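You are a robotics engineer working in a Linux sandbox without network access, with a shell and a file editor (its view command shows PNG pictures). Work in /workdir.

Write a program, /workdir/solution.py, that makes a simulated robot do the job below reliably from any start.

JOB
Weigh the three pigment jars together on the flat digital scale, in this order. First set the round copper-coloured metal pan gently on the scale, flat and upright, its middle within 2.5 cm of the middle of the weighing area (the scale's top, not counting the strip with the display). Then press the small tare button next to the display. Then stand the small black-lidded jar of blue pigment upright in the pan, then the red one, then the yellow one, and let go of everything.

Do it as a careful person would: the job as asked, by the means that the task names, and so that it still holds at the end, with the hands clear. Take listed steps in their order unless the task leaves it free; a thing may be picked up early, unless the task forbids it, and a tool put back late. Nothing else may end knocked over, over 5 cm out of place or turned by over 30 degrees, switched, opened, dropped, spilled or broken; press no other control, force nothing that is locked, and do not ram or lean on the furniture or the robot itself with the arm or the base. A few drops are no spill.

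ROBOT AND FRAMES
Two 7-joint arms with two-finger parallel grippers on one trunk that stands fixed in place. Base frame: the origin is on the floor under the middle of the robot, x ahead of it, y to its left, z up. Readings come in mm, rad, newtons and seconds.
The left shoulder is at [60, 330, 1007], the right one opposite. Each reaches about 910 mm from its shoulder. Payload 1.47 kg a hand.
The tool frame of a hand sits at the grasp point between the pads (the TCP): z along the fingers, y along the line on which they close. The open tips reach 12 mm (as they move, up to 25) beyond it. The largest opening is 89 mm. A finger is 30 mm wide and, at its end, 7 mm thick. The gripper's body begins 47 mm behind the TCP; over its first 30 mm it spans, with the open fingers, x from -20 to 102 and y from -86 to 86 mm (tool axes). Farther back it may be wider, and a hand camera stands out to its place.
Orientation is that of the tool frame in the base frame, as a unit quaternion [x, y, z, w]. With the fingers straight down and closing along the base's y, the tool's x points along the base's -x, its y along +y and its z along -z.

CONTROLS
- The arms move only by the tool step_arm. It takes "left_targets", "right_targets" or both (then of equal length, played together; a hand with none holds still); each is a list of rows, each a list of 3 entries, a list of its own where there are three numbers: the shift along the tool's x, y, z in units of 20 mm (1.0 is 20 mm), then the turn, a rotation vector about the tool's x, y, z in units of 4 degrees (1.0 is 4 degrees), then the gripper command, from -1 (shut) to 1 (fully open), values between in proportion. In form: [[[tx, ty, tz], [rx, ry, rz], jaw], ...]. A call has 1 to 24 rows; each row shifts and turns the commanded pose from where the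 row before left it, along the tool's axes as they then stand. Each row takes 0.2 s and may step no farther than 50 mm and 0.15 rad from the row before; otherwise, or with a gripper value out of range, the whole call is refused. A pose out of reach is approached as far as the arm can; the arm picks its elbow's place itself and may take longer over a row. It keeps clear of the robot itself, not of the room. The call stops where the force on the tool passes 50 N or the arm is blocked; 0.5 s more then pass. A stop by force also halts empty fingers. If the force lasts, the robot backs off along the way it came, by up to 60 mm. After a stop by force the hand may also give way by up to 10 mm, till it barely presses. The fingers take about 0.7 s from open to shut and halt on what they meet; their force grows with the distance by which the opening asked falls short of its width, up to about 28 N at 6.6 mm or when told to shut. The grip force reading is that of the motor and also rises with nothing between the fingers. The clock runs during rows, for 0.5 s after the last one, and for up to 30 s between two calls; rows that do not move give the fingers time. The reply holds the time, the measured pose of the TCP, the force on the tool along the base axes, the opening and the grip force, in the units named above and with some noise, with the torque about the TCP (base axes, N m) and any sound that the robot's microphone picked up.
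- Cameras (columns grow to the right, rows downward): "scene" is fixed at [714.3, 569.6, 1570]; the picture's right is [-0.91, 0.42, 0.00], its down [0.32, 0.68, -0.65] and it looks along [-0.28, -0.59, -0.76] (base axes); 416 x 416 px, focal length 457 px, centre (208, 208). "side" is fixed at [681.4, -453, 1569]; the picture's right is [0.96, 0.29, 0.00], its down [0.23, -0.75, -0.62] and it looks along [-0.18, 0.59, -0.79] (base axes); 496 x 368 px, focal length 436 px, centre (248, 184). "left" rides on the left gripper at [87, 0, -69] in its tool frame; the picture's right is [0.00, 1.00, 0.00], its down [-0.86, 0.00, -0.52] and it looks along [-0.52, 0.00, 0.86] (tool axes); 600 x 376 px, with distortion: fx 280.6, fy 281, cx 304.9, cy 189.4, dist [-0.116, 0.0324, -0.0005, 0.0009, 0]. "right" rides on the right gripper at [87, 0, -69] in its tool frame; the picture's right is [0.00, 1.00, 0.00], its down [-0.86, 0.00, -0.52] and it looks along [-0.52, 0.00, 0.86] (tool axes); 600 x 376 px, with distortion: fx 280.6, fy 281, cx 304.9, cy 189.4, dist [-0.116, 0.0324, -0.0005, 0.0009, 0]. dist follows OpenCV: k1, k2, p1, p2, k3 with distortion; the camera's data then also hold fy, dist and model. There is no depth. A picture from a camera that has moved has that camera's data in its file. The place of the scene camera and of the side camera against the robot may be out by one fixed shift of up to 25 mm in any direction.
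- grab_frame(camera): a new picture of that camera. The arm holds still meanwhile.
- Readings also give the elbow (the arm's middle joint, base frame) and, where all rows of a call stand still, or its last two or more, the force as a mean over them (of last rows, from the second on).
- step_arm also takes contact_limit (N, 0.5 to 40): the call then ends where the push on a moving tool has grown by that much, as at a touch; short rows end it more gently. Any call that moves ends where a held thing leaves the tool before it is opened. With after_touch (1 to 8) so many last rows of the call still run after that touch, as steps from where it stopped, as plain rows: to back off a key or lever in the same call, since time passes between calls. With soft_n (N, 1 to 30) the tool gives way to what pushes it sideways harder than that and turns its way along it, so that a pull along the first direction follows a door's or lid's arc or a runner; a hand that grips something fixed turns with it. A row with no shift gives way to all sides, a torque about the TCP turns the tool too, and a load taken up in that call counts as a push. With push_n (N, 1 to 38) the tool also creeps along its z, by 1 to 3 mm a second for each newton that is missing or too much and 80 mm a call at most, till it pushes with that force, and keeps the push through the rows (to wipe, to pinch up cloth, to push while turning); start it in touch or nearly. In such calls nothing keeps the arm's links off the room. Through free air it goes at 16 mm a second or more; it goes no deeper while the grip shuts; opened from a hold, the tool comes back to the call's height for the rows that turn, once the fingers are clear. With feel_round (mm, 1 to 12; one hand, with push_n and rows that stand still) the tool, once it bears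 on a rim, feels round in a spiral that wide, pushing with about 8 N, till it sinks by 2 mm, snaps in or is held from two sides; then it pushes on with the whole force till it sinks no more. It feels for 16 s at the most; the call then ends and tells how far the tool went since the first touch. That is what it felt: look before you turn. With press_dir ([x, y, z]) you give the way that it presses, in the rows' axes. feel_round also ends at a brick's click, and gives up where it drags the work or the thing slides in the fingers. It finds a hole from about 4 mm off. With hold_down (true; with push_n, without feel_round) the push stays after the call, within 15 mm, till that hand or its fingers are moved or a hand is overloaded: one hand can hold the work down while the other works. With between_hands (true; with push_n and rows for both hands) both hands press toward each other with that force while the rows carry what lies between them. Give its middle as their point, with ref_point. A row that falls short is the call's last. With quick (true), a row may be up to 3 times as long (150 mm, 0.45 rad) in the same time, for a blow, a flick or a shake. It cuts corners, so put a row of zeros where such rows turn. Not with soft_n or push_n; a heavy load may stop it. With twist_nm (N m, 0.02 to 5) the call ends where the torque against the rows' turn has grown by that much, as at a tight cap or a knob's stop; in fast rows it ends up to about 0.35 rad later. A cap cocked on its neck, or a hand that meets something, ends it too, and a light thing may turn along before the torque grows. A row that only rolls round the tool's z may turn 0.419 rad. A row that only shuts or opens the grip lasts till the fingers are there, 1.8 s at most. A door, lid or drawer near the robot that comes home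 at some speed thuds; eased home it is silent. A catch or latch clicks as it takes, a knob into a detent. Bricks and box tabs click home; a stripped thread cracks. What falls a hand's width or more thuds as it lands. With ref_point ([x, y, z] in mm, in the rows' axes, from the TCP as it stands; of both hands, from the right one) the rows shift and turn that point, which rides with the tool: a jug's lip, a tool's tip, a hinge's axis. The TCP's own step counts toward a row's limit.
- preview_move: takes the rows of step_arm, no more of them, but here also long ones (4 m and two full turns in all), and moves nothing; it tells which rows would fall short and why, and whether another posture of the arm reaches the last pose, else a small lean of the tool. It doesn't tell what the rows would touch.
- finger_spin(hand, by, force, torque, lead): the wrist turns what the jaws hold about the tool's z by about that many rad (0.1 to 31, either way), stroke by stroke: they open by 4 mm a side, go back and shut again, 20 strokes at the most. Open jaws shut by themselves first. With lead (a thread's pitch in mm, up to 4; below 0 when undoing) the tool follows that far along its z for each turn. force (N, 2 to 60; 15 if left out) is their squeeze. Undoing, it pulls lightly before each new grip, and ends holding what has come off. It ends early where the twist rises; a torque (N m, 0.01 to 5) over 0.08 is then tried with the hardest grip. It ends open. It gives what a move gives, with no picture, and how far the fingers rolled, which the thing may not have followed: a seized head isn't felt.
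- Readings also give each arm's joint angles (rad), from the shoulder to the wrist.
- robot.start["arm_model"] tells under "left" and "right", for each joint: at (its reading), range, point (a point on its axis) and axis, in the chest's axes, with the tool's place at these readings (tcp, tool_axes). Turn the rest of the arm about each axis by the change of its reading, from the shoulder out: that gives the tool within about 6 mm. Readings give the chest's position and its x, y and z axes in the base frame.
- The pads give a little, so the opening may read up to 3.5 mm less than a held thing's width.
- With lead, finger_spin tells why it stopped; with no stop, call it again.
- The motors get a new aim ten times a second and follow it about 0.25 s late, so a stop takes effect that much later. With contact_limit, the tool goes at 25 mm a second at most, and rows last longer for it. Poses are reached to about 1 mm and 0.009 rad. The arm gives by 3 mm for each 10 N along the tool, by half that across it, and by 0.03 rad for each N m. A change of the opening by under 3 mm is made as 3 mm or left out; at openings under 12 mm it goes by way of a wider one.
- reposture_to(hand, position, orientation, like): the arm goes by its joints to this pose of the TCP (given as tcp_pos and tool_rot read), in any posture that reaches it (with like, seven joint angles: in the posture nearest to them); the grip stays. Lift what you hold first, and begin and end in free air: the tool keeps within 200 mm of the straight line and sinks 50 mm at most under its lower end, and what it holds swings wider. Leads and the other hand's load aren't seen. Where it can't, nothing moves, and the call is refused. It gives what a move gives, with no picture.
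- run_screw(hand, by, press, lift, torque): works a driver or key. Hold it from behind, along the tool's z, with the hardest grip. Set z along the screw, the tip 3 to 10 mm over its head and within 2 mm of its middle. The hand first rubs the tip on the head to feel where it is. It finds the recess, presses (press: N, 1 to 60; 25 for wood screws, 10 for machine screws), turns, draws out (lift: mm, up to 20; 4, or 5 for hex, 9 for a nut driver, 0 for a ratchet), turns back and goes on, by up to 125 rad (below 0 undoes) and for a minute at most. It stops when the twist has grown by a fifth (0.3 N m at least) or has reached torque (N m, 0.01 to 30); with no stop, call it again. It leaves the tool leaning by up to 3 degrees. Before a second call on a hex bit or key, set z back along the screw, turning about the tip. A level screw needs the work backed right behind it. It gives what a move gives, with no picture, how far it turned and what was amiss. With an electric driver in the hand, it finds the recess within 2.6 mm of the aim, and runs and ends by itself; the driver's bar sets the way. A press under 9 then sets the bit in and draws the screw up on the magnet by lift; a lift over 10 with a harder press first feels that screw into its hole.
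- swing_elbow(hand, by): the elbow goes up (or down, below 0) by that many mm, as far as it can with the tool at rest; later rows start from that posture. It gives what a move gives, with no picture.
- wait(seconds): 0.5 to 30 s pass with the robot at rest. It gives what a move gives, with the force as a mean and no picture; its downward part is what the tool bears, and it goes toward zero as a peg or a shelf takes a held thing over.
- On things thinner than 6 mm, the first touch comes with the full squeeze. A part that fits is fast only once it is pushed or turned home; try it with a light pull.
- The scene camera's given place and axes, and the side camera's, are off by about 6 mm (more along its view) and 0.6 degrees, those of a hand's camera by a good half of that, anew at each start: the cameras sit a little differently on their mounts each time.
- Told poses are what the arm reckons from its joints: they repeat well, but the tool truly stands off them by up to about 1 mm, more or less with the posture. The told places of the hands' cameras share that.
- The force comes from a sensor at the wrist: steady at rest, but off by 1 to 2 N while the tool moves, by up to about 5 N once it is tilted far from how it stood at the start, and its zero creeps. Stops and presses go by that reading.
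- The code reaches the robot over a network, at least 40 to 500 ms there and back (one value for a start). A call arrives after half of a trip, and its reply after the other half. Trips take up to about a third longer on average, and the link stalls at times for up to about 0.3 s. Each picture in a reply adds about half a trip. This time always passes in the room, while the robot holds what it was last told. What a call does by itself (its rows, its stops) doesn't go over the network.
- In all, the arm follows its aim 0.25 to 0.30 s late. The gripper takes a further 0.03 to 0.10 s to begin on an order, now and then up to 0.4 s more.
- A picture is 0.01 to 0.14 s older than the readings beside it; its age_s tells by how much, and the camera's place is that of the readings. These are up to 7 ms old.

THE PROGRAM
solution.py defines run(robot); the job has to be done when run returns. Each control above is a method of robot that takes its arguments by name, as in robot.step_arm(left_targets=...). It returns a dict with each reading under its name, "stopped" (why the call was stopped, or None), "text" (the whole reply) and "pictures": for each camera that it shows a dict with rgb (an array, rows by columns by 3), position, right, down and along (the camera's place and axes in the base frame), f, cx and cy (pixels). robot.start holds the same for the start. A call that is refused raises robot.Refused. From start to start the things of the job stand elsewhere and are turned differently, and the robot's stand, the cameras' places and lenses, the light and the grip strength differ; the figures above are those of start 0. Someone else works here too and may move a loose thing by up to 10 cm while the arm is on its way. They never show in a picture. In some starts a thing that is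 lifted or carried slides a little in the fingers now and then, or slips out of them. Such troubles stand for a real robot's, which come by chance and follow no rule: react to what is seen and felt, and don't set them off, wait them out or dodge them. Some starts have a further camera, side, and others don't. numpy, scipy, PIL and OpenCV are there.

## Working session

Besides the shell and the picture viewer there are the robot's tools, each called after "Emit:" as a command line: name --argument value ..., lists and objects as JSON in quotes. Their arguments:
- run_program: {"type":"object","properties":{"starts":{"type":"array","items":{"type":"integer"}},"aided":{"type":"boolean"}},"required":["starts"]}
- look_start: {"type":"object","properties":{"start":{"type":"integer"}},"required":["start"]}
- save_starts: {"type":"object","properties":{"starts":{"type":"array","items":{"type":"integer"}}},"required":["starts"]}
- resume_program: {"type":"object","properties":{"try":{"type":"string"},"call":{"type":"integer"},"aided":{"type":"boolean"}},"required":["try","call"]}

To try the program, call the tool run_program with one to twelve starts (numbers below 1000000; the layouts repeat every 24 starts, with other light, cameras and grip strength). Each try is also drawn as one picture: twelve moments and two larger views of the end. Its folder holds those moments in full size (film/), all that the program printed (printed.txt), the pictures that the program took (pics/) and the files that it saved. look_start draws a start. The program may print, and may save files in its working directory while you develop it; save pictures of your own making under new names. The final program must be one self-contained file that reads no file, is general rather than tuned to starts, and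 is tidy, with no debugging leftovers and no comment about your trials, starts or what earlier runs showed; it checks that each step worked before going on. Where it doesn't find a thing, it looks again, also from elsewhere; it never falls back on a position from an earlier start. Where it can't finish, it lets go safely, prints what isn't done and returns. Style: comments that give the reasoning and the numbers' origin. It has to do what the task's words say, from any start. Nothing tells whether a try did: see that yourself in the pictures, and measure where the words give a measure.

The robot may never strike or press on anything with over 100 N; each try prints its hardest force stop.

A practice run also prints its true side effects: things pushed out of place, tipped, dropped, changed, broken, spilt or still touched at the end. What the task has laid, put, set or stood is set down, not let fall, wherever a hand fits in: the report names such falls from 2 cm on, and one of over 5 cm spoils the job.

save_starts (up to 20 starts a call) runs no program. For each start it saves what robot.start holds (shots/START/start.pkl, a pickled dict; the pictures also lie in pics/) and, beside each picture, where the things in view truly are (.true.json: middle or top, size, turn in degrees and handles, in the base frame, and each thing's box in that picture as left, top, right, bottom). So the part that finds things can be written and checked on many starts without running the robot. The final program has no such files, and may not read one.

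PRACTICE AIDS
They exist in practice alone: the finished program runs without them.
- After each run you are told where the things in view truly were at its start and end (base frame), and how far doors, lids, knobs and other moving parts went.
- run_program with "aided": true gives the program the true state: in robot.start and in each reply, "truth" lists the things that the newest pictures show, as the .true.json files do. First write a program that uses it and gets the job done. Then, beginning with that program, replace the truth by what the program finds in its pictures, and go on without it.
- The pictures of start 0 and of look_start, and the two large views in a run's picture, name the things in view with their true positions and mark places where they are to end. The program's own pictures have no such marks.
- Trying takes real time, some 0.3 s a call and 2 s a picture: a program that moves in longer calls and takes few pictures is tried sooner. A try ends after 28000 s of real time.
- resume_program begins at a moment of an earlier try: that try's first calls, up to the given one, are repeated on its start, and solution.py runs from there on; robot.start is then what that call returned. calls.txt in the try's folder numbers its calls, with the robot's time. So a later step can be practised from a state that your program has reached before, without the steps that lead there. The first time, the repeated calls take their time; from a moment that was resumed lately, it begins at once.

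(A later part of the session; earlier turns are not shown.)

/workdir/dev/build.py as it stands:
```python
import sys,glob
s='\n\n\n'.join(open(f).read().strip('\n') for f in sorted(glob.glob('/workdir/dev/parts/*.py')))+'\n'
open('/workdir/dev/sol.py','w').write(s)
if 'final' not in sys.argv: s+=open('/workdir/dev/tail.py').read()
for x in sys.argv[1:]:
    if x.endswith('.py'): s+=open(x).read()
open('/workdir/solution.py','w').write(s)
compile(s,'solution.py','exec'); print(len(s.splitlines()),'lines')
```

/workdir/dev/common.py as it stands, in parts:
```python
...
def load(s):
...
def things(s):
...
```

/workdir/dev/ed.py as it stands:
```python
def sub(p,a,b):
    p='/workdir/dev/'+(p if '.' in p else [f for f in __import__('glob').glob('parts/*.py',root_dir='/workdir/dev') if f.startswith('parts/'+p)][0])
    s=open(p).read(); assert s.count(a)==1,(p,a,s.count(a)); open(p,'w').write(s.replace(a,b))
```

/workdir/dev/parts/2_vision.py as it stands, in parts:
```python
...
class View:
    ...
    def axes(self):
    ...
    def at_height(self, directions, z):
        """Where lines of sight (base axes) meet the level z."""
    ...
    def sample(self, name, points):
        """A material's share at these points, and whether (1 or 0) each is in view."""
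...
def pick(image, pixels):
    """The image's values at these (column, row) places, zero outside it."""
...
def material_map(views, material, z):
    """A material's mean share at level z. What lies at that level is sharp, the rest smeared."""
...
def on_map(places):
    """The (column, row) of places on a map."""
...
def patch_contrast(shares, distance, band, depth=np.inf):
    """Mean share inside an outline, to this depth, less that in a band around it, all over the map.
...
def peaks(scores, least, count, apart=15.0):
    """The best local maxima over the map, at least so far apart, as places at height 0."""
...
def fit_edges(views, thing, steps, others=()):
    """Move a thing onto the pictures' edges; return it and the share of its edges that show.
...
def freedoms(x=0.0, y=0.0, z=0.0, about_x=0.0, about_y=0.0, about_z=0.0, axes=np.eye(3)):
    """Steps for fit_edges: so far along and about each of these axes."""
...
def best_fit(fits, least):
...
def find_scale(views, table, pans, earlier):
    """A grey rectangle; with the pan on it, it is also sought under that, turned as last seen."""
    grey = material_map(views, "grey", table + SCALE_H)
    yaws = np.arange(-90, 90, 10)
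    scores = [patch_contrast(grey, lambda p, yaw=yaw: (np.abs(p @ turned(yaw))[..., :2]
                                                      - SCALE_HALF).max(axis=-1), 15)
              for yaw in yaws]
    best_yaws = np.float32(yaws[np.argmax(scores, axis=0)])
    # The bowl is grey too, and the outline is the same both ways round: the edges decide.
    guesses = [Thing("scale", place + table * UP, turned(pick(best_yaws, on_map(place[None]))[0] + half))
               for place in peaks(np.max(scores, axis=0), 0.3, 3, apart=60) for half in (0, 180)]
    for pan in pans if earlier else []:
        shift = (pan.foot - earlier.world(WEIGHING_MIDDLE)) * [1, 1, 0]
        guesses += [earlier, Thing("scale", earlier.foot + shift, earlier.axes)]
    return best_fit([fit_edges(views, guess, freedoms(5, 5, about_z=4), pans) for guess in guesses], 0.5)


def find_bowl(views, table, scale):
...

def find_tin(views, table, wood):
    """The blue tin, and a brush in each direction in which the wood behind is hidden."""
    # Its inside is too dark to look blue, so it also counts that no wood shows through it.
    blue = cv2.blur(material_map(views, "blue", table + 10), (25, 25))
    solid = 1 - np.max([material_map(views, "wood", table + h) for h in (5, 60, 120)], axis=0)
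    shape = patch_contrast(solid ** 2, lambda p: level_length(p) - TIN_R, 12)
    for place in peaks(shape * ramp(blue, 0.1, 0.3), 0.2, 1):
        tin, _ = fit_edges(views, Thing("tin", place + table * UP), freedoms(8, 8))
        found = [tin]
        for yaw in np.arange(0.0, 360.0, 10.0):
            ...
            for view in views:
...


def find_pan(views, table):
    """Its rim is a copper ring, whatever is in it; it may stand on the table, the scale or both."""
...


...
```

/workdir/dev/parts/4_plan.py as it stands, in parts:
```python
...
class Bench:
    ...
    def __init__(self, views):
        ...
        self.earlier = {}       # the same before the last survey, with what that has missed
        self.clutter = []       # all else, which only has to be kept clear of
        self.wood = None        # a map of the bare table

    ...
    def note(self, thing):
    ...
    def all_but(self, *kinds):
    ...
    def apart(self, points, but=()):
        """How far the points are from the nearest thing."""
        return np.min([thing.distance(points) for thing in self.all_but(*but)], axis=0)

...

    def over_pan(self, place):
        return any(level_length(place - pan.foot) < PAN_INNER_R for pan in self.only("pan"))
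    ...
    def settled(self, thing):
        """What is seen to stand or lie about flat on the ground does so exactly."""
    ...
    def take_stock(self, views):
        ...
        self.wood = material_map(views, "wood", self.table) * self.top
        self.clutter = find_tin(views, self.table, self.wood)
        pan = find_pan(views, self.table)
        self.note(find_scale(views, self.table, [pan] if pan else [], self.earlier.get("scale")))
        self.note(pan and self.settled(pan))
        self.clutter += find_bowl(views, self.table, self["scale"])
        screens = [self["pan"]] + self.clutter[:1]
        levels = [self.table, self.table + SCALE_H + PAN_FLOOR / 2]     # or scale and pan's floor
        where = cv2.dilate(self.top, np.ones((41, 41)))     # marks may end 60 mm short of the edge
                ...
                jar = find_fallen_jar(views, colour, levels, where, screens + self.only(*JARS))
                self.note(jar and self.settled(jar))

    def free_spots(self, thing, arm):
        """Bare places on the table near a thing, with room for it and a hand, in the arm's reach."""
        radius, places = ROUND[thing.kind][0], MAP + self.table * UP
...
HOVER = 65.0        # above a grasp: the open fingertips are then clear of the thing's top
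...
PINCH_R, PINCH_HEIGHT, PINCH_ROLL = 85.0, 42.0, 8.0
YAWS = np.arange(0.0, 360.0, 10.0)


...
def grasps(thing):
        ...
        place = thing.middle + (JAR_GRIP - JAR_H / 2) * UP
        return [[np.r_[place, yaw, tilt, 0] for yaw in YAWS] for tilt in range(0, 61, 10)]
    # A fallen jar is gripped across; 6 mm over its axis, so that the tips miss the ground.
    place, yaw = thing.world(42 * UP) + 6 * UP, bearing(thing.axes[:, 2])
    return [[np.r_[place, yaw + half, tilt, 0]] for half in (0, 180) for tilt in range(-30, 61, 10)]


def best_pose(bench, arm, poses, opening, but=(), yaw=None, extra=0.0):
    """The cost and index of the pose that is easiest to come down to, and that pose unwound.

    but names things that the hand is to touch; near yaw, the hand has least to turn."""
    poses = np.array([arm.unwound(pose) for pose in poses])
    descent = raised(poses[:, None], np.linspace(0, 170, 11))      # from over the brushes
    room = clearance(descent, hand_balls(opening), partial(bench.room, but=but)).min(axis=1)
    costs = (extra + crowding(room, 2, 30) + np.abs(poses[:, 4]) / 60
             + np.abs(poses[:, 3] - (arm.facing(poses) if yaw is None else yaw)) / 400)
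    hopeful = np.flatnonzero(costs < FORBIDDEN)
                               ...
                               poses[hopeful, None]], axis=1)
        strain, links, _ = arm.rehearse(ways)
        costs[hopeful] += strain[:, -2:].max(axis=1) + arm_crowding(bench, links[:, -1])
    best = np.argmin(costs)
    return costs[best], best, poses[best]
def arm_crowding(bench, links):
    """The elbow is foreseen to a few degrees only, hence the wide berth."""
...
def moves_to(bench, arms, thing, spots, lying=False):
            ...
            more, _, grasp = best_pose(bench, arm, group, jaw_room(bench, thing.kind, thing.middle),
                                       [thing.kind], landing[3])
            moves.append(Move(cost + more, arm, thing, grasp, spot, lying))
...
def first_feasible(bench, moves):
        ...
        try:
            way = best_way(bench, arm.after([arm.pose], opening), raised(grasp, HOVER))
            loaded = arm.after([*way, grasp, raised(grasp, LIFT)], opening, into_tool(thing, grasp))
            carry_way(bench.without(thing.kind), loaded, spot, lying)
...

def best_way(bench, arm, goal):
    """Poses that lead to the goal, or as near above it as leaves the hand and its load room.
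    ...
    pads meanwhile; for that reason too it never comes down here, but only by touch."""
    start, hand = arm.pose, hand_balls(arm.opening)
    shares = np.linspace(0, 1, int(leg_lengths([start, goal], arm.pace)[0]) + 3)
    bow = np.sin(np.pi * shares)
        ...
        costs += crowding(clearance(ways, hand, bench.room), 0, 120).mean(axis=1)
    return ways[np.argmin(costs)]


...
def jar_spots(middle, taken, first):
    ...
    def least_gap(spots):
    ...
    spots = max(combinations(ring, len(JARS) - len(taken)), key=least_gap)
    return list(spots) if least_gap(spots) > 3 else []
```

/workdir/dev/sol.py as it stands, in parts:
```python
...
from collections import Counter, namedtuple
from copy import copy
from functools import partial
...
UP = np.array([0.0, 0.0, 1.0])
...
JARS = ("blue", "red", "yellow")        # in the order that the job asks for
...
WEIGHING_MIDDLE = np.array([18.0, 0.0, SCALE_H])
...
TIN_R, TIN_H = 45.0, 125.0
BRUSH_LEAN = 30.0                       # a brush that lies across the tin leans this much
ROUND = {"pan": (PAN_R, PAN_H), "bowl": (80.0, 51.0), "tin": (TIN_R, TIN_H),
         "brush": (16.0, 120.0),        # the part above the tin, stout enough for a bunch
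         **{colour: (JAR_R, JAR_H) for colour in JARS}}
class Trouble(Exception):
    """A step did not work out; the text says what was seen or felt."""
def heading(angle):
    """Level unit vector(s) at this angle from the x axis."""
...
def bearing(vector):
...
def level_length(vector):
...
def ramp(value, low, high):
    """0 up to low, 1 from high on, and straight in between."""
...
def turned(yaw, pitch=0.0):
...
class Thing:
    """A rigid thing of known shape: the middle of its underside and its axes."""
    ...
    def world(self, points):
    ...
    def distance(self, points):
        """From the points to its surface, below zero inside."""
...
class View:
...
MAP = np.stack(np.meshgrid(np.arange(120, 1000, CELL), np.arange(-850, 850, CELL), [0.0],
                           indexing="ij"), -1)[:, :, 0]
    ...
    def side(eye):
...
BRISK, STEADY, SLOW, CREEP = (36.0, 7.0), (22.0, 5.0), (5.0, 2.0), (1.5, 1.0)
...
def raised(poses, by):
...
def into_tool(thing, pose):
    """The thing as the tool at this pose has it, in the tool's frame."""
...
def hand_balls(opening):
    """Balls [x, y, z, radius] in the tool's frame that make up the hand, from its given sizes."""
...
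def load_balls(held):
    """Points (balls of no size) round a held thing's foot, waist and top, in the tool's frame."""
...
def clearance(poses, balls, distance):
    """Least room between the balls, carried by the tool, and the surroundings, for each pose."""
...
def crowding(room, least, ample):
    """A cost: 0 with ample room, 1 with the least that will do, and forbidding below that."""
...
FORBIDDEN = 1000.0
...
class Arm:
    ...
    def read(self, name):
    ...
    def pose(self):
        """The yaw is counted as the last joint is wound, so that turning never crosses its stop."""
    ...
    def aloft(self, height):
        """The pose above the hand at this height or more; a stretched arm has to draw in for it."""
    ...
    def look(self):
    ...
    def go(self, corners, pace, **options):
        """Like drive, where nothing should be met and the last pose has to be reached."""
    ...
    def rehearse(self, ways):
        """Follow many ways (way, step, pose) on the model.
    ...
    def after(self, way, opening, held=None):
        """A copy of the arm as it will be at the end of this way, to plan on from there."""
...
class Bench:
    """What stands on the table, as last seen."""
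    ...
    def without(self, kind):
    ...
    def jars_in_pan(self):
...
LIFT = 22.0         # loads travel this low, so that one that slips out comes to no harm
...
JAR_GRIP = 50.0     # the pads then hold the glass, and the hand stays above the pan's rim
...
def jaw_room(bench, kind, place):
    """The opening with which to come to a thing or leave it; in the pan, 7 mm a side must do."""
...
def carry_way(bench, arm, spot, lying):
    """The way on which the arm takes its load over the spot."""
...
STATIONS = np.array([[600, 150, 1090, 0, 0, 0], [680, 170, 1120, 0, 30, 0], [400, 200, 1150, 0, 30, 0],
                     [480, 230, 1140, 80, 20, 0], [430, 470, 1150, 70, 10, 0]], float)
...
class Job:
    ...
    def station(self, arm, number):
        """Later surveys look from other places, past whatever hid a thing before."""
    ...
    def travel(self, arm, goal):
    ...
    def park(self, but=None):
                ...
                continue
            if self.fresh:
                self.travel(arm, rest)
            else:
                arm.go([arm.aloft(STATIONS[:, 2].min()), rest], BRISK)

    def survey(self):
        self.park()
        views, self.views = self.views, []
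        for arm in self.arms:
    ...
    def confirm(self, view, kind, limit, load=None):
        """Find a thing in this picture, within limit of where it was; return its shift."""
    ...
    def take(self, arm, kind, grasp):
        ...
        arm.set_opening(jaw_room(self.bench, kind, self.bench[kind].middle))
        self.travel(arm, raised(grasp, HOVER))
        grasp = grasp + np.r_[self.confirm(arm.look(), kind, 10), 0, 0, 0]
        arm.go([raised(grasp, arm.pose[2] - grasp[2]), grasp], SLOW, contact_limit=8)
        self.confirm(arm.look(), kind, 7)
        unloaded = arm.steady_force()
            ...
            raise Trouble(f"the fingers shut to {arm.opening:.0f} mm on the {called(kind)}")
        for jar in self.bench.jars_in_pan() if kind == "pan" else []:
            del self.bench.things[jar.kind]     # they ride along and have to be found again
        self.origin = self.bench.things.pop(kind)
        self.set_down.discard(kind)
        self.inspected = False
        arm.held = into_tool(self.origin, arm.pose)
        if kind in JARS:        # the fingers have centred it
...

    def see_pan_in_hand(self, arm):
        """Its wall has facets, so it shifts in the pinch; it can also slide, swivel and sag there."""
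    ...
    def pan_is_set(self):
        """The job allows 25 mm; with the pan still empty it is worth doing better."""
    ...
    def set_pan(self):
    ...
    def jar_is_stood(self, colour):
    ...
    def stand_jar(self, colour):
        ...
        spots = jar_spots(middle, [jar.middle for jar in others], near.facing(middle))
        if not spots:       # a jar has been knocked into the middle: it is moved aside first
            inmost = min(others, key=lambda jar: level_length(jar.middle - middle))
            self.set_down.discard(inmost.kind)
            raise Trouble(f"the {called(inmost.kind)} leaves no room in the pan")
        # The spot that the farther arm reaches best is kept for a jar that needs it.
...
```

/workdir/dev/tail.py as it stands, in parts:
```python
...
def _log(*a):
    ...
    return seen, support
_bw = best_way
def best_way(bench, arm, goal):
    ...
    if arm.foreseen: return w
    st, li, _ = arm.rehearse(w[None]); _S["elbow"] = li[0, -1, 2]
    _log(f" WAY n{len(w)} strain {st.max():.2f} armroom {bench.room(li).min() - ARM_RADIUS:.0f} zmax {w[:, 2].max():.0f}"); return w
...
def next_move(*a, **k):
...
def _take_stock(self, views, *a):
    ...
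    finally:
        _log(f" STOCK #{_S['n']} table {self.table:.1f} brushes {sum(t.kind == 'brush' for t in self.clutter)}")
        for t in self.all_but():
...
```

```bash
cd /workdir/dev; cp -r parts parts_016; python3 - <<'E'
from ed import sub
# scale heading
sub('2','''    return best_fit([fit_edges(views, guess, freedoms(5, 5, about_z=4), pans) for guess in guesses], 0.5)
''','''    if earlier:     # the pan may hide what tells the two ends apart
        guesses = [guess for guess in guesses if guess.axes[:, 0] @ earlier.axes[:, 0] > 0]
    return best_fit([fit_edges(views, guess, freedoms(5, 5, about_z=4), pans) for guess in guesses], 0.5)
''')
s=open('parts/2_vision.py').read()
a=s.index('def find_tin'); b=s.index('def find_pan')
s=s[:a]+'''def find_tin(views, table):
    """It is blue; its inside is too dark for that, so it also counts that no wood shows through it."""
    blue = cv2.blur(material_map(views, "blue", table + 10), (25, 25))
    solid = 1 - np.max([material_map(views, "wood", table + h) for h in (5, 60, 120)], axis=0)
    shape = patch_contrast(solid ** 2, lambda p: level_length(p) - TIN_R, 12)
    return [fit_edges(views, Thing("tin", place + table * UP), freedoms(8, 8))[0]
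            for place in peaks(shape * ramp(blue, 0.1, 0.3), 0.2, 1)]


def find_brushes(views, tin, wood, others):
    """A brush leans out of the tin in each direction in which the bare table behind is hidden."""
    brushes = []
    for yaw in np.arange(0.0, 360.0, 10.0):
        brush = Thing("brush", tin.world((TIN_R - 6) * heading(yaw) + TIN_H * UP), turned(yaw, BRUSH_LEAN))
        points = brush.world(np.linspace(20, 90, 15)[:, None] * UP)
        shown = expected = 0.0
        for view in views:
            behind = view.at_height(points - view.eye, tin.foot[2])
            line = np.linspace(points, behind, 40)
            bare = np.all([pick(wood, on_map(behind)) > 0.5,
                           *[other.distance(line).min(axis=0) > 3 for other in others]], axis=0)
            share, seen = view.sample("wood", points)
            shown, expected = shown + share @ bare, expected + seen @ bare
        if shown <= 0.75 * expected:    # holds too where no view can tell
            brushes.append(brush)
    return brushes


'''+s[b:]
open('parts/2_vision.py','w').write(s)
sub('4','''        self.clutter = find_tin(views, self.table, self.wood)
''','''        tins = find_tin(views, self.table)
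''')
sub('4','''        self.clutter += find_bowl(views, self.table, self["scale"])
        screens = [self["pan"]] + self.clutter[:1]
''','''        screens = [self["pan"]] + tins
        self.clutter = tins + find_bowl(views, self.table, self["scale"])
''')
sub('4','''                self.note(jar and self.settled(jar))
''','''                self.note(jar and self.settled(jar))
        for tin in tins:
            self.clutter += find_brushes(views, tin, self.wood, self.all_but())
''')
sub('4','for tilt in range(0, 61, 10)]','for tilt in TILTS]')
sub('4','for tilt in range(-30, 61, 10)]','for tilt in TILTS]')
sub('4','''YAWS = np.arange(0.0, 360.0, 10.0)
''','''YAWS, TILTS = np.arange(0.0, 360.0, 10.0), np.arange(-30.0, 61.0, 10.0)
RISES = np.linspace(0, 13 * HOVER / 4, 14)      # from a grasp to over the brushes
''')
sub('4','''    descent = raised(poses[:, None], np.linspace(0, 170, 11))      # from over the brushes
    room = clearance(descent, hand_balls(opening), partial(bench.room, but=but)).min(axis=1)
    costs = (extra + crowding(room, 2, 30) + np.abs(poses[:, 4]) / 60
''','''    room = clearance(raised(poses[:, None], RISES), hand_balls(opening), partial(bench.room, but=but))
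    near, overhead = room[:, RISES <= HOVER].min(axis=1), room[:, RISES > HOVER].min(axis=1)
    costs = (extra + crowding(near, 2, 30) + ramp(-overhead, -30, 0) + np.abs(poses[:, 4]) / 60
''')
sub('4','''def best_way(bench, arm, goal):''','''def side_step(bench, arm, pose, toward):
    """The cost and the poses of a level step out from under the brushes; mostly none is needed."""
    balls = np.vstack([hand_balls(arm.opening), *([load_balls(arm.held)] if arm.held else [])])
    brushes = partial(bench.apart, but=["scale", "pan", "tin", "bowl", *JARS])

    def is_covered(poses):
        return clearance(raised(poses[..., None, :], RISES), balls, brushes).min(axis=-1) < 8

    if not is_covered(pose):
        return 0.0, pose[None]
    tracks = pose + np.arange(0, 161, 16)[:, None] * np.pad(heading(YAWS[::3]), [(0, 0), (0, 3)])[:, None]
    room = np.minimum.accumulate(clearance(tracks, balls, bench.apart), axis=1)
    lengths = level_length(tracks - pose) + level_length(tracks - toward) / 2
    costs = lengths / 300 + FORBIDDEN * (is_covered(tracks) | (room < min(room[0, 0] - 1, 8)))
    track, last = np.unravel_index(np.argmin(costs), costs.shape)
    return costs[track, last], tracks[track, :last + 1]


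def best_way(bench, arm, goal):''')
sub('4','''    start, hand = arm.pose, hand_balls(arm.opening)
''','''    leaving_cost, leaving = side_step(bench, arm, arm.pose, goal)
    entering_cost, entering = side_step(bench, arm, goal, arm.pose)
    start, goal, hand = leaving[-1], entering[-1], hand_balls(arm.opening)
''')
sub('4','''    strain, links, _ = arm.rehearse(ways)
    costs = (strain + arm_crowding(bench, links))[:, 1:].sum(axis=1)
''','''    if len(leaving) > 1:
        ways = np.array([[*leaving, *way] for way in ways])
    if len(entering) > 1:
        ways = np.array([[*way, *entering[::-1]] for way in ways])
    strain, links, _ = arm.rehearse(ways)
    costs = leaving_cost + entering_cost + (strain + arm_crowding(bench, links))[:, 1:].sum(axis=1)
''')
sub('4','''return np.min([thing.distance(points) for thing in self.all_but(*but)], axis=0)''','''return np.min([thing.distance(points) for thing in self.all_but(*but)], axis=0)''')
sub('4','least_gap(spots) > 3 else','least_gap(spots) > 7 else')
E
grep -n "def all_but" -A8 parts/4_plan.py
```

```text
39:    def all_but(self, *kinds):
40-        return self.clutter + [thing for kind, thing in self.things.items() if kind not in kinds]
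41-
42-    def apart(self, points, but=()):
43-        """How far the points are from the nearest thing."""
44-        return np.min([thing.distance(points) for thing in self.all_but(*but)], axis=0)
45-
46-    def room(self, points, but=()):
47-        """How far the points are from the nearest thing or the table."""
```

```bash
cd /workdir/dev; python3 - <<'E'
from ed import sub
sub('4','''    brushes = partial(bench.apart, but=["scale", "pan", "tin", "bowl", *JARS])

    def is_covered(poses):
        return clearance(raised(poses[..., None, :], RISES), balls, brushes).min(axis=-1) < 8

    if not is_covered(pose):
        return 0.0, pose[None]
    tracks = pose + np.arange(0, 161, 16)[:, None] * np.pad(heading(YAWS[::3]), [(0, 0), (0, 3)])[:, None]
    room = np.minimum.accumulate(clearance(tracks, balls, bench.apart), axis=1)
    lengths = level_length(tracks - pose) + level_length(tracks - toward) / 2
    costs = lengths / 300 + FORBIDDEN * (is_covered(tracks) | (room < min(room[0, 0] - 1, 8)))
    track, last''','''    least = min(clearance(pose, balls, bench.apart) - 1, 8)

    def is_covered(poses):
        return clearance(raised(poses[..., None, :], RISES), balls, bench.apart).min(axis=-1) < least

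    if not is_covered(pose):
        return 0.0, pose[None]
    directions = np.pad(heading(YAWS[::3]), [(0, 0), (0, 3)])
    tracks = pose + directions[:, None] * np.arange(0, 161, 16)[:, None]
    barred = np.minimum.accumulate(clearance(tracks, balls, bench.apart), axis=1) < least
    lengths = level_length(tracks - pose) + level_length(tracks - toward) / 2
    costs = lengths / 300 + FORBIDDEN * (barred | is_covered(tracks))
    track, last''')
sub('5','''            if self.fresh:
                self.travel(arm, rest)
            else:
                arm.go([arm.aloft(STATIONS[:, 2].min()), rest], BRISK)
''','''            if self.fresh:
                self.travel(arm, rest)
                continue
            if self.bench:      # things may have moved, so the hand leaves as steeply as it can
                clear = arm.aloft(self.bench.table + JAR_GRIP + HOVER)
                arm.go(side_step(self.bench, arm, clear, rest)[1], STEADY)
            arm.go([arm.aloft(STATIONS[:, 2].min()), rest], BRISK)
''')
sub('5','''        for jar in self.bench.jars_in_pan() if kind == "pan" else []:
            del self.bench.things[jar.kind]     # they ride along and have to be found again
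        self.origin = self.bench.things.pop(kind)
        self.set_down.discard(kind)
        self.inspected = False
''','''        self.reopen(kind)
        self.origin = self.bench.things.pop(kind)
''')
sub('5','''    def see_pan_in_hand(self, arm):''','''    def reopen(self, kind):
        """A thing is taken up: its step is open again, and to keep the order, so are those after it."""
        self.inspected = False
        if kind in JARS:
            self.set_down -= set(JARS[JARS.index(kind):])
            return
        self.set_down.discard(kind)
        riders = self.bench.jars_in_pan()
        self.tared = self.tared and bool(riders)    # only an empty pan can be tared anew
        for jar in riders:
            del self.bench.things[jar.kind]         # they have to be found again

    def see_pan_in_hand(self, arm):''')
sub('5','''        if not spots:       # a jar has been knocked into the middle: it is moved aside first
            inmost = min(others, key=lambda jar: level_length(jar.middle - middle))
            self.set_down.discard(inmost.kind)
''','''        if not spots:       # a jar has been shifted toward the middle: it is moved aside first
            inmost = min(others, key=lambda jar: level_length(jar.middle - middle))
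            self.reopen(inmost.kind)
''')
sub('tail.py','''_bw = best_way''','''_ss = side_step
def side_step(bench, arm, pose, toward):
    c, w = _ss(bench, arm, pose, toward)
    if (len(w) > 1 or c > 0) and not arm.foreseen: _log(f" SIDE {c:.1f} {w[0]} {w[-1][:2] - w[0][:2]}")
    return c, w
_bw = best_way''')
E
python3 build.py; cat > t19.py <<'E'
# jars (or pan) moved next to the tin: is there a plan?
import sys,time; sys.path.insert(0,'/workdir/dev')
from common import *
from sol import *
import sol
from multiprocessing import Pool
np.set_printoptions(suppress=True,precision=0,linewidth=200)
class R: pass
def one(a):
    s,kind,ang,rad=a
    r=R(); r.start=load(s); J=Job(r); T=things(s); B=J.bench=Bench.__new__(Bench); B.table=780.; B.things={}; t=time.time()
    f=lambda k:[*T[k][:2],780]
    B.note(Thing('scale',T['area']-WEIGHING_MIDDLE))
    for k in JARS: B.note(Thing(k,f(k)))
    tin=Thing('tin',f('tin')); B.clutter=[tin,Thing('bowl',f('bowl'))]+[Thing('brush',tin.world(39*heading(y)+125*UP),turned(y,30)) for y in(-90.,-80.,-70.,-60.)]
    B.note(Thing('pan',T['area'])); B.note(Thing(kind,tin.foot+rad*heading(float(ang))))
    for k in JARS:
        if k!=kind and level_length(B[k].foot-B[kind].foot)<ROUND[kind][0]+35: del B.things[k]
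    B.wood=np.float32((MAP[...,0]>T['area'][0]-480)&(MAP[...,0]<T['area'][0]+170)&(MAP[...,1]<T['area'][1]+455))
    o=[f'{s} {kind} {ang} {rad}']
    def adv(kind,spots):
        m=next_move(B,J.arms,B[kind],spots)
        if not m: raise Trouble('none')
        op=jaw_room(B,kind,m.thing.middle); w=best_way(B,m.arm.after([m.arm.pose],op),raised(m.grasp,HOVER))
        ld=m.arm.after([*w,m.grasp,raised(m.grasp,LIFT)],op,into_tool(m.thing,m.grasp)); B2=B.without(kind); c=carry_way(B2,ld,m.spot,m.lying)
        dense=lambda w:np.concatenate(np.linspace(w[:-1],w[1:],8,axis=1))
        r1=clearance(dense(np.array([m.arm.pose,*w])),hand_balls(op),B.room).min(); r2=clearance(dense(np.array([ld.pose,*c])),np.vstack([hand_balls(op),load_balls(ld.held)]),B2.room).min()
        o.append(f'{"" if m.spot[2]>790 else "relay"} {m.arm.side[0].upper()} {m.cost:.1f} y{m.grasp[3]:.0f} t{m.grasp[4]:.0f} room {r1:.0f} {r2:.0f} z{c[:,2].max()-m.grasp[2]:.0f} side {len(side_step(B,m.arm.after([m.arm.pose],op),raised(m.grasp,HOVER),m.arm.pose)[1])-1} {len(side_step(B2,ld,ld.pose,c[-1])[1])-1}')
        B.note(Thing(kind,m.spot)); J.set_down.add(kind)
    J.arms=[a.after(np.linspace(a.pose,J.station(a,-1),20),89.) for a in J.arms]
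    J.advance=adv
    try:
        for _ in range(3):
            if kind=='pan' and not J.pan_is_set(): J.set_pan()
            if kind!='pan' and not J.jar_is_stood(kind): J.stand_jar(kind)
    except Trouble as e: o.append('NONE')
    return ' | '.join(o)+f' {time.time()-t:.0f}s'
A=[(s,'blue',a,r) for s in (10,3) for a in(-100,-75,-55,-30) for r in(80,110,140)]+[(s,'pan',a,r) for s in (10,3) for a in(-100,-70,-40) for r in(140,180)]
with Pool(2) as P: print('\n'.join(P.map(one,A,1)))
E
time python3 t19.py
```

```text
1701 lines
10 blue -100 80 | NONE 7s
10 blue -100 110 | NONE 7s
10 blue -100 140 |  R 3.1 y0 t20 room 7 7 z213 side 2 2 8s
10 blue -75 80 | NONE 6s
10 blue -75 110 | NONE 6s
10 blue -75 140 |  R 3.0 y-80 t-30 room 14 12 z213 side 0 1 7s
10 blue -55 80 | NONE 7s
10 blue -55 110 | NONE 7s
10 blue -55 140 |  R 3.0 y-50 t-30 room 14 22 z134 side 0 1 8s
10 blue -30 80 | relay L 6.5 y-180 t60 room 8 7 z22 side 2 2 |  R 1.2 y70 t0 room 36 22 z135 side 0 0 12s
10 blue -30 110 |  R 3.5 y20 t-20 room 15 6 z213 side 0 1 8s
10 blue -30 140 |  R 2.0 y10 t-20 room 21 19 z133 side 0 0 1s
3 blue -100 80 | NONE 7s
3 blue -100 110 | NONE 7s
3 blue -100 140 |  R 2.9 y-0 t20 room 7 7 z213 side 2 2 9s
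3 blue -75 80 | NONE 7s
3 blue -75 110 | NONE 7s
3 blue -75 140 |  R 3.1 y-70 t-30 room 14 12 z213 side 0 1 7s
3 blue -55 80 | NONE 7s
3 blue -55 110 | NONE 7s
3 blue -55 140 |  R 3.0 y-50 t-30 room 14 22 z134 side 0 1 8s
3 blue -30 80 | relay L 4.7 y-0 t-30 room 7 6 z272 side 2 1 |  L 1.4 y-110 t10 room 35 22 z134 side 0 0 9s
3 blue -30 110 | relay L 3.2 y10 t-30 room 22 11 z302 side 0 0 |  L 1.3 y-110 t10 room 35 22 z134 side 0 0 9s
3 blue -30 140 |  L 2.3 y-20 t-20 room 22 16 z136 side 0 0 1s
10 pan -100 140 | relay R 1.5 y20 t0 room 25 4 z302 side 0 4 |  R 0.4 y20 t0 room 25 18 z41 side 0 0 4s
10 pan -100 180 |  R 0.4 y30 t0 room 25 14 z175 side 0 2 1s
10 pan -70 140 | relay R 1.5 y20 t0 room 25 5 z242 side 0 5 |  R 0.4 y0 t0 room 25 16 z175 side 0 2 4s
10 pan -70 180 |  R 0.4 y-0 t0 room 25 14 z243 side 0 2 1s
10 pan -40 140 |  R 0.5 y0 t0 room 25 6 z175 side 0 6 1s
10 pan -40 180 |  R 0.4 y0 t0 room 25 15 z40 side 0 2 1s
3 pan -100 140 |  R 0.7 y70 t0 room 25 6 z273 side 0 4 2s
3 pan -100 180 |  R 0.4 y0 t0 room 25 14 z175 side 0 2 1s
3 pan -70 140 |  R 0.8 y140 t0 room 25 5 z273 side 0 5 1s
3 pan -70 180 |  L 0.7 y-20 t0 room 25 14 z244 side 0 2 2s
3 pan -40 140 |  R 0.4 y0 t0 room 25 6 z130 side 0 4 1s
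3 pan -40 180 |  R 0.9 y160 t0 room 25 8 z273 side 0 5 2s
real	1m37.164s
user	3m9.829s
sys	0m0.888s
```

```bash
cd /workdir/dev; cat > t20.py <<'E'
from common import *
np.set_printoptions(suppress=True,precision=0,linewidth=200)
for s in range(24):
    T=things(s); tin=T['tin'][:2]; o=[]
    for k in('pan','blue','red','yellow'):
        d=T[k][:2]-tin; tip=d-99*np.array([np.cos(-1.25),np.sin(-1.25)])
        o.append(f"{k[0]} r{np.hypot(*d):.0f} a{np.degrees(np.arctan2(d[1],d[0])):.0f} tip{np.hypot(*tip):.0f}")
    print(s,' | '.join(o))
E
python3 t20.py
```

```text
0 p r399 a-85 tip304 | b r313 a-14 tip273 | r r218 a-84 tip123 | y r150 a9 tip165
1 p r388 a-92 tip297 | b r229 a-48 tip144 | r r369 a-24 tip312 | y r181 a14 tip200
2 p r359 a-91 tip268 | b r302 a-17 tip258 | r r293 a10 tip295 | y r153 a-20 tip120
3 p r394 a-91 tip302 | b r223 a-67 tip125 | r r392 a-20 tip340 | y r308 a-39 tip231
4 p r356 a-88 tip263 | b r181 a-54 tip92 | r r365 a-32 tip296 | y r354 a9 tip352
5 p r349 a-93 tip260 | b r307 a-15 tip265 | r r437 a-18 tip388 | y r299 a12 tip305
6 p r227 a-104 tip153 | b r390 a-88 tip296 | r r252 a9 tip255 | y r165 a-57 tip74
7 p r392 a-81 tip295 | b r361 a-37 tip285 | r r217 a-21 tip171 | y r192 a-90 tip103
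8 p r421 a-91 tip330 | b r301 a-18 tip255 | r r309 a11 tip312 | y r214 a2 tip209
9 p r425 a-98 tip339 | b r253 a-51 tip163 | r r413 a-16 tip367 | y r354 a-35 tip281
10 p r330 a-93 tip241 | b r162 a-55 tip72 | r r372 a4 tip360 | y r286 a-34 tip217
11 p r250 a-96 tip165 | b r251 a-40 tip176 | r r198 a23 tip228 | y r341 a-1 tip321
12 p r347 a-87 tip254 | b r156 a-122 tip120 | r r157 a10 tip173 | y r302 a-32 tip235
13 p r313 a-100 tip231 | b r199 a-50 tip114 | r r357 a-27 tip295 | y r300 a-43 tip218
14 p r384 a-98 tip299 | b r140 a-123 tip111 | r r355 a-32 tip286 | y r188 a10 tip198
15 p r382 a-96 tip295 | b r261 a-19 tip216 | r r320 a-32 tip252 | y r216 a5 tip216
16 p r362 a-92 tip271 | b r173 a-45 tip96 | r r280 a-49 tip192 | y r276 a4 tip268
17 p r317 a-95 tip229 | b r249 a3 tip243 | r r220 a-35 tip153 | y r402 a-10 tip366
18 p r390 a-96 tip303 | b r148 a-84 tip55 | r r327 a-31 tip260 | y r338 a12 tip341
19 p r288 a-100 tip206 | b r194 a7 tip200 | r r212 a-37 tip142 | y r382 a-15 tip337
20 p r418 a-84 tip322 | b r212 a-83 tip117 | r r214 a-43 tip136 | y r287 a-5 tip263
21 p r224 a-84 tip129 | b r290 a-17 tip247 | r r447 a-16 tip400 | y r361 a-1 tip341
22 p r407 a-80 tip310 | b r159 a-96 tip80 | r r322 a-41 tip242 | y r136 a21 tip171
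23 p r387 a-87 tip292 | b r197 a-72 tip98 | r r448 a-16 tip402 | y r337 a-3 tip315
```

```bash
cd /workdir/dev; python3 - <<'E'
from ed import sub
s=open('parts/4_plan.py').read()
a=s.index('def side_step'); b=s.index('def best_way')
s=s[:a]+'''def side_step(bench, arm, pose, toward=None):
    """Where the hand has to step, on its level, to be out from under the brushes; mostly nowhere.

    Open fingers may have a thing between them, so they only back away. A load may go any way,
    best toward its goal, and needs more room if it is not to be raised over the brushes."""
    balls, ample, yaws = hand_balls(arm.opening), 18, pose[3:4] + 180 * (pose[4] > 0)
    if arm.held:
        balls, ample, yaws = np.vstack([balls, load_balls(arm.held)]), 35, pose[3] + YAWS[::3]

    def cover(poses):
        room = clearance(raised(poses[..., None, :], RISES), balls, bench.overhang)
        return 3 * crowding(room.min(axis=-1), 4, ample)

    if cover(pose) == 0:
        return pose
    tracks = pose + np.pad(heading(yaws), [(0, 0), (0, 3)])[:, None] * np.arange(0, 161, 10)[:, None]
    room = np.minimum.accumulate(clearance(tracks, balls, bench.apart), axis=1)
    lengths = level_length(tracks - pose) + 0.8 * level_length(tracks - (pose if toward is None else toward))
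    costs = cover(tracks) + lengths / 300 + FORBIDDEN * (room < min(room[0, 0] - 1, 8))
    if costs.min() >= FORBIDDEN:
        raise Trouble(f"the brushes are in the {arm.side} hand's way")
    return tracks[np.unravel_index(np.argmin(costs), costs.shape)]


'''+s[b:]
open('parts/4_plan.py','w').write(s)
sub('4','''    leaving_cost, leaving = side_step(bench, arm, arm.pose, goal)
    entering_cost, entering = side_step(bench, arm, goal, arm.pose)
    start, goal, hand = leaving[-1], entering[-1], hand_balls(arm.opening)
''','''    start, hand = side_step(bench, arm, arm.pose, goal), hand_balls(arm.opening)
''')
sub('4','''    if len(leaving) > 1:
        ways = np.array([[*leaving, *way] for way in ways])
    if len(entering) > 1:
        ways = np.array([[*way, *entering[::-1]] for way in ways])
    strain, links, _ = arm.rehearse(ways)
    costs = leaving_cost + entering_cost + (strain''','''    strain, links, _ = arm.rehearse(ways)
    costs = (strain''')
sub('4','''    return ways[np.argmin(costs)]
''','''    return [*np.linspace(arm.pose, start, int(level_length(start - arm.pose) / 20) + 2), *ways[np.argmin(costs)]]
''')
sub('4','''        self.clutter = []       # all else, which only has to be kept clear of
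''','''        self.clutter = []       # the tin and the bowl, which only have to be kept clear of
        self.brushes = []       # likewise; they alone reach out over the table
''')
sub('4','''        return self.clutter + [thing for kind, thing in self.things.items() if kind not in kinds]
''','''        return self.clutter + self.brushes + [thing for kind, thing in self.things.items() if kind not in kinds]
''')
sub('4','''    def over_pan(self, place):''','''    def overhang(self, points):
        """How far the points are from the nearest brush."""
        return np.min([np.full(points.shape[:-1], np.inf), *[brush.distance(points) for brush in self.brushes]], axis=0)

    def over_pan(self, place):''')
sub('4','''        for tin in tins:
            self.clutter += find_brushes(views, tin, self.wood, self.all_but())
''','''        solids = self.clutter + list(self.things.values())
        self.brushes = [brush for tin in tins for brush in find_brushes(views, tin, self.wood, solids)]
''')
sub('4','''RISES = np.linspace(0, 13 * HOVER / 4, 14)      # from a grasp to over the brushes
''','''RISES = np.arange(0.0, 221.0, 11.0)     # from a grasp to over the brushes
''')
sub('4','np.arange(-30.0, 61.0, 10.0)','np.arange(-40.0, 61.0, 10.0)')
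sub('4','''def best_pose(bench, arm, poses, opening, but=(), yaw=None, extra=0.0):''','''def best_pose(bench, arm, poses, opening, but=(), yaw=None, extra=0.0, sideways=False):''')
sub('4','''    but names things that the hand is to touch; near yaw, the hand has least to turn."""''','''    but names things that the hand is to touch; near yaw, the hand has least to turn.
    sideways also allows poses under the brushes, to which the hand has to step in."""''')
sub('4','''    near, overhead = room[:, RISES <= HOVER].min(axis=1), room[:, RISES > HOVER].min(axis=1)
    costs = (extra + crowding(near, 2, 30) + ramp(-overhead, -30, 0) + np.abs(poses[:, 4]) / 60
''','''    tight = crowding(room.min(axis=1), 2, 30)
    if sideways:
        tight = np.minimum(tight, 1 + crowding(room[:, RISES <= LIFT].min(axis=1), 2, 30))
    costs = (extra + tight + np.abs(poses[:, 4]) / 60
''')
sub('4','''[thing.kind], landing[3])''','''[thing.kind], landing[3], sideways=True)''')
sub('4','''            way = best_way(bench, arm.after([arm.pose], opening), raised(grasp, HOVER))
            loaded = arm.after([*way, grasp, raised''','''            ready = arm.after([arm.pose], opening)
            entry = side_step(bench, ready, grasp)
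            way = best_way(bench, ready, raised(entry, HOVER))
            loaded = arm.after([*way, entry, grasp, raised''')
sub('5','''        self.travel(arm, raised(grasp, HOVER))
        grasp = grasp + np.r_[self.confirm(arm.look(), kind, 10), 0, 0, 0]
        arm.go([raised(grasp, arm.pose[2] - grasp[2]), grasp], SLOW, contact_limit=8)
''','''        entry = side_step(self.bench, arm, grasp)
        self.travel(arm, raised(entry, HOVER))
        shift = np.r_[self.confirm(arm.look(), kind, 10), 0, 0, 0]
        arm.go(shift + [raised(entry, arm.pose[2] - entry[2]), entry, grasp], SLOW, contact_limit=8)
''')
sub('5','''            if self.bench:      # things may have moved, so the hand leaves as steeply as it can
                clear = arm.aloft(self.bench.table + JAR_GRIP + HOVER)
                arm.go(side_step(self.bench, arm, clear, rest)[1], STEADY)
''','''            if self.bench:      # things may have moved: go straight up, but for the brushes
                with suppress(Trouble):
                    arm.go([side_step(self.bench, arm, arm.pose)], SLOW, contact_limit=8)
''')
sub('1','from copy import copy','from contextlib import suppress\nfrom copy import copy')
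sub('tail.py','''def side_step(bench, arm, pose, toward):
    c, w = _ss(bench, arm, pose, toward)
    if (len(w) > 1 or c > 0) and not arm.foreseen: _log(f" SIDE {c:.1f} {w[0]} {w[-1][:2] - w[0][:2]}")
    return c, w''','''def side_step(bench, arm, pose, toward=None):
    w = _ss(bench, arm, pose, toward)
    if level_length(w - pose) > 0 and not arm.foreseen: _log(f" SIDE {pose} {w[:2] - pose[:2]}")
    return w''')
sub('tail.py','''    st, li, _ = arm.rehearse(w[None])''','''    w = np.array(w); st, li, _ = arm.rehearse(w[None])''')
sub('tail.py','''{sum(t.kind == 'brush' for t in self.clutter)}''','''{[int(round(bearing(t.axes[:, 2]))) for t in self.brushes]}''')
sub('t19.py',"""Thing('bowl',f('bowl'))]+[""","""Thing('bowl',f('bowl'))]; B.brushes=[""")
sub('t4.py',"""Thing('bowl',f('bowl'))]+[""","""Thing('bowl',f('bowl'))]; B.brushes=[""")
sub('t19.py',"""w=best_way(B,m.arm.after([m.arm.pose],op),raised(m.grasp,HOVER))""","""rd=m.arm.after([m.arm.pose],op); en=side_step(B,rd,m.grasp); w=[*best_way(B,rd,raised(en,HOVER)),en]""")
sub('t19.py',"""c=carry_way(B2,ld,m.spot,m.lying)""","""c=np.array(carry_way(B2,ld,m.spot,m.lying))""")
sub('t19.py',"""np.array([m.arm.pose,*w])""","""np.array([m.arm.pose,*w,m.grasp])""")
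sub('t19.py',"""{len(side_step(B,m.arm.after([m.arm.pose],op),raised(m.grasp,HOVER),m.arm.pose)[1])-1} {len(side_step(B2,ld,ld.pose,c[-1])[1])-1}""","""{level_length(en-m.grasp):.0f} {level_length(side_step(B2,ld,ld.pose,c[-1])-ld.pose):.0f}""")
E
python3 build.py; time python3 t19.py
```

```text
1712 lines
10 blue -100 80 | NONE 8s
10 blue -100 110 | relay L 3.5 y-140 t-40 room 17 21 z22 side 10 90 |  R 0.8 y40 t0 room 16 22 z134 side 0 10 10s
10 blue -100 140 |  R 2.7 y0 t20 room 17 16 z136 side 80 110 9s
10 blue -75 80 | NONE 8s
10 blue -75 110 |  R 3.9 y-80 t-40 room 17 16 z134 side 30 70 9s
10 blue -75 140 |  R 2.6 y-80 t-30 room 17 22 z134 side 10 40 9s
10 blue -55 80 | NONE 8s
10 blue -55 110 |  R 3.8 y-40 t-40 room 17 9 z134 side 20 70 9s
10 blue -55 140 |  R 2.7 y-60 t-30 room 17 22 z134 side 10 40 10s
10 blue -30 80 |  R 4.0 y-20 t-40 room 15 7 z134 side 50 60 9s
10 blue -30 110 |  R 2.6 y0 t-30 room 17 19 z134 side 0 40 10s
10 blue -30 140 |  R 1.8 y10 t-20 room 17 16 z134 side 0 30 2s
3 blue -100 80 | NONE 9s
3 blue -100 110 | relay R 3.9 y210 t-40 room 17 19 z22 side 10 60 |  R 1.0 y90 t0 room 16 22 z133 side 0 10 12s
3 blue -100 140 |  R 2.4 y10 t20 room 17 17 z136 side 70 120 2s
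3 blue -75 80 | NONE 9s
3 blue -75 110 |  R 4.0 y-60 t-40 room 17 15 z134 side 40 70 10s
3 blue -75 140 |  R 2.6 y-70 t-30 room 17 22 z134 side 10 40 10s
3 blue -55 80 | NONE 8s
3 blue -55 110 |  R 3.8 y-40 t-40 room 17 17 z134 side 20 70 9s
3 blue -55 140 |  R 2.6 y80 t20 room 17 15 z136 side 80 60 10s
3 blue -30 80 | relay L 4.5 y-20 t-40 room 17 7 z22 side 50 70 |  L 1.4 y-110 t10 room 17 22 z134 side 0 0 10s
3 blue -30 110 | relay L 3.0 y10 t-30 room 17 22 z22 side 0 30 |  L 1.3 y-110 t10 room 17 22 z134 side 0 0 11s
3 blue -30 140 |  L 2.1 y-30 t-20 room 17 21 z135 side 0 20 2s
10 pan -100 140 |  R 0.4 y20 t0 room 12 6 z41 side 0 140 1s
10 pan -100 180 |  R 0.4 y30 t0 room 12 11 z40 side 0 70 1s
10 pan -70 140 |  R 0.4 y-0 t0 room 12 5 z41 side 0 100 1s
10 pan -70 180 |  R 0.4 y-0 t0 room 12 21 z41 side 0 60 1s
10 pan -40 140 |  R 0.5 y0 t0 room 12 6 z41 side 0 120 1s
10 pan -40 180 |  R 0.4 y0 t0 room 12 17 z41 side 0 60 1s
3 pan -100 140 |  R 0.4 y0 t0 room 12 6 z57 side 0 100 1s
3 pan -100 180 |  R 0.4 y0 t0 room 12 15 z40 side 0 110 1s
3 pan -70 140 |  R 0.4 y0 t0 room 12 5 z41 side 0 100 1s
3 pan -70 180 |  R 0.4 y0 t0 room 12 17 z41 side 0 60 1s
3 pan -40 140 |  R 0.4 y0 t0 room 12 6 z41 side 0 120 1s
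3 pan -40 180 |  R 0.4 y0 t0 room 12 9 z40 side 0 130 1s
real	1m47.311s
user	3m27.520s
sys	0m5.087s
```

```bash
cd /workdir/dev; sed -n '90,104p' /workdir/runs/016_start106/calls.txt | cut -c1-150; cat sab2.py; cat > res.py <<'E'


# ===== resume test =====
_run2 = run
def run(robot):
    st = _pickle.load(open("/workdir/shots/10/start.pkl", "rb"))
    for k in ("arm_model", "chest position", "chest axes"):
        if k not in robot.start: robot.start[k] = st[k]
    robot.start["pictures"] = {s: robot.grab_frame(camera=s)["pictures"][s] for s in ("left", "right")}
    old = Job.__init__
    def init(self, robot):
        old(self, robot); self.set_down.add("pan"); self.tared = True
    Job.__init__ = init
    _run2(robot)
E
python3 build.py res.py
```

```text
90 181.7 s step_arm
91 181.9 s grab_frame
92 198.4 s step_arm
93 204.0 s step_arm
94 205.5 s step_arm
95 205.7 s grab_frame
96 211.3 s step_arm
97 215.6 s step_arm
98 215.8 s grab_frame
99 221.4 s step_arm
100 224.0 s step_arm
101 227.3 s step_arm
102 227.5 s grab_frame
103 229.5 s step_arm
104 229.7 s grab_frame

# ===== sabotage: one thing is let fall once, then the job goes on =====
_put = Job.put
def _sab_put(self, arm, spot, lying):
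    if "victim" not in _S:
        rng = np.random.default_rng(int(abs(self.bench["pan" if arm.held.kind != "pan" else "scale"].foot[1] * 1000)))
        _S["victim"] = rng.choice(["pan", "blue", "red", "yellow"], p=_P); _S["r"] = rng.uniform(*((85, 165) if _S["victim"] == "pan" else (45, 85)))
    if arm.held.kind == _S["victim"] and not _S.get("done") and spot[2] > self.bench.table + 5:
        _S["done"] = True
        way = carry_way(self.bench, arm, spot, lying)
        mid = spot if arm.held.kind == "pan" else self.bench["pan"].foot
        fine = np.vstack([np.linspace(a, b, 8)[1:] for a, b in zip(way, way[1:])])
        k = next((i for i, p in enumerate(fine) if level_length(out_of_tool(arm.held, p).middle - mid) < _S["r"]), len(fine) - 1)
        arm.go([*way[:k // 7 + 1], fine[k]], arm.pace)
        _log(" DROP", _S["victim"], round(_S["r"]), out_of_tool(arm.held, arm.pose).foot)
        arm.set_opening(20 if arm.held.kind == "pan" else 64); arm.drive([raised(arm.pose, 45)], SLOW); arm.set_opening(0); check_grip(arm)
    return _put(self, arm, spot, lying)
Job.put = _sab_put
_P = [0.45, 0.15, 0.2, 0.2]
1726 lines
```

Emit:
resume_program --try "016_start106" --call 120 --aided true

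```text
start 106: the program crashed; ended at 255 s after 2 calls; force stops 0; side effects: none; picture: runs/017_start106/film.png
truly, at the start (base frame, mm): warmer pan middle [350.0, -225.0, 810.0], turned 110.0 degrees; kitchen scale pan top [685.0, -250.0, 798.0], turned -90.0 degrees; kitchen scale tare button middle [581.0, -305.0, 799.0], slid to -0.0 (shut 0.0, open 2.0); pigment jar middle [459.0, -28.0, 816.0], turned -156.0 degrees; warmer pan top [350.0, -225.0, 786.0], turned 110.0 degrees; pigment jar middle [738.0, 131.0, 816.0], turned -11.0 degrees; pigment jar middle [605.0, -54.0, 816.0], turned -63.0 degrees; flat brush middle [376.0, 80.0, 892.0], turned -69.0 degrees; round brush middle [385.0, 89.0, 887.0], turned -68.0 degrees; flat brush middle [363.0, 85.0, 878.0], turned -71.0 degrees; brush tin middle [367.0, 105.0, 842.0], turned 90.0 degrees; mixing bowl middle [467.0, -520.0, 806.0], turned 90.0 degrees; kitchen scale middle [667.0, -250.0, 789.0], turned -90.0 degrees
truly, at the end (base frame, mm): warmer pan middle [688.0, -248.0, 828.0], turned 105.0 degrees; kitchen scale pan top [685.0, -250.0, 798.0], turned -90.0 degrees; kitchen scale tare button middle [581.0, -305.0, 799.0], slid to -0.0 (shut 0.0, open 2.0); pigment jar middle [428.0, 12.0, 816.0], turned -156.0 degrees; warmer pan top [688.0, -248.0, 804.0], turned 105.0 degrees; pigment jar middle [738.0, 131.0, 816.0], turned -11.0 degrees; pigment jar middle [605.0, -54.0, 816.0], turned -63.0 degrees; mixing bowl middle [467.0, -520.0, 806.0], turned 90.0 degrees
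truly, parts that move: kitchen scale tare button slides from 0 (shut) to 2 (open) mm: -0 at the start, -0 to 2 on the way, -0 at the end
Traceback (most recent call last):
  File "solution.py", line 1726, in run
    _run2(robot)
    ~~~~~^^^^^^^
  File "solution.py", line 1709, in run
    try: _run(robot)
         ~~~~^^^^^^^
  File "solution.py", line 1611, in run
    job.work()
    ~~~~~~~~^^
  File "solution.py", line 1591, in work
    while (steps := self.undone()) and tries[steps[0].name] < TRIES:
                    ~~~~~~~~~~~^^
  File "solution.py", line 1586, in undone
    return [step for step in steps if not step.is_done()]
                                          ~~~~~~~~~~~~^^
  File "solution.py", line 1508, in pan_is_set
    if "pan" not in self.set_down or len(self.bench.only("pan", "scale")) < 2:
                                         ^^^^^^^^^^^^^^^
AttributeError: 'NoneType' object has no attribute 'only'
```

```bash
cd /workdir/dev; python3 - <<'E'
from ed import sub
sub('res.py','''    old = Job.__init__
    def init(self, robot):
        old(self, robot); self.set_down.add("pan"); self.tared = True
    Job.__init__ = init
''','''    old = Job.survey
    def survey(self):
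        old(self)
        if self.surveys == 1: self.set_down.add("pan"); self.tared = True
    Job.survey = survey
''')
sub('res.py','''    robot.start["pictures"] = {s: robot.grab_frame(camera=s)["pictures"][s] for s in ("left", "right")}
''','''    robot.start["pictures"] = {s: robot.grab_frame(camera=s)["pictures"][s] for s in ("left", "right")}
    robot.start.update({k: v for k, v in robot.wait(seconds=0.5).items() if k != "pictures"})
''')
E
python3 build.py res.py
```

```text
1728 lines
```

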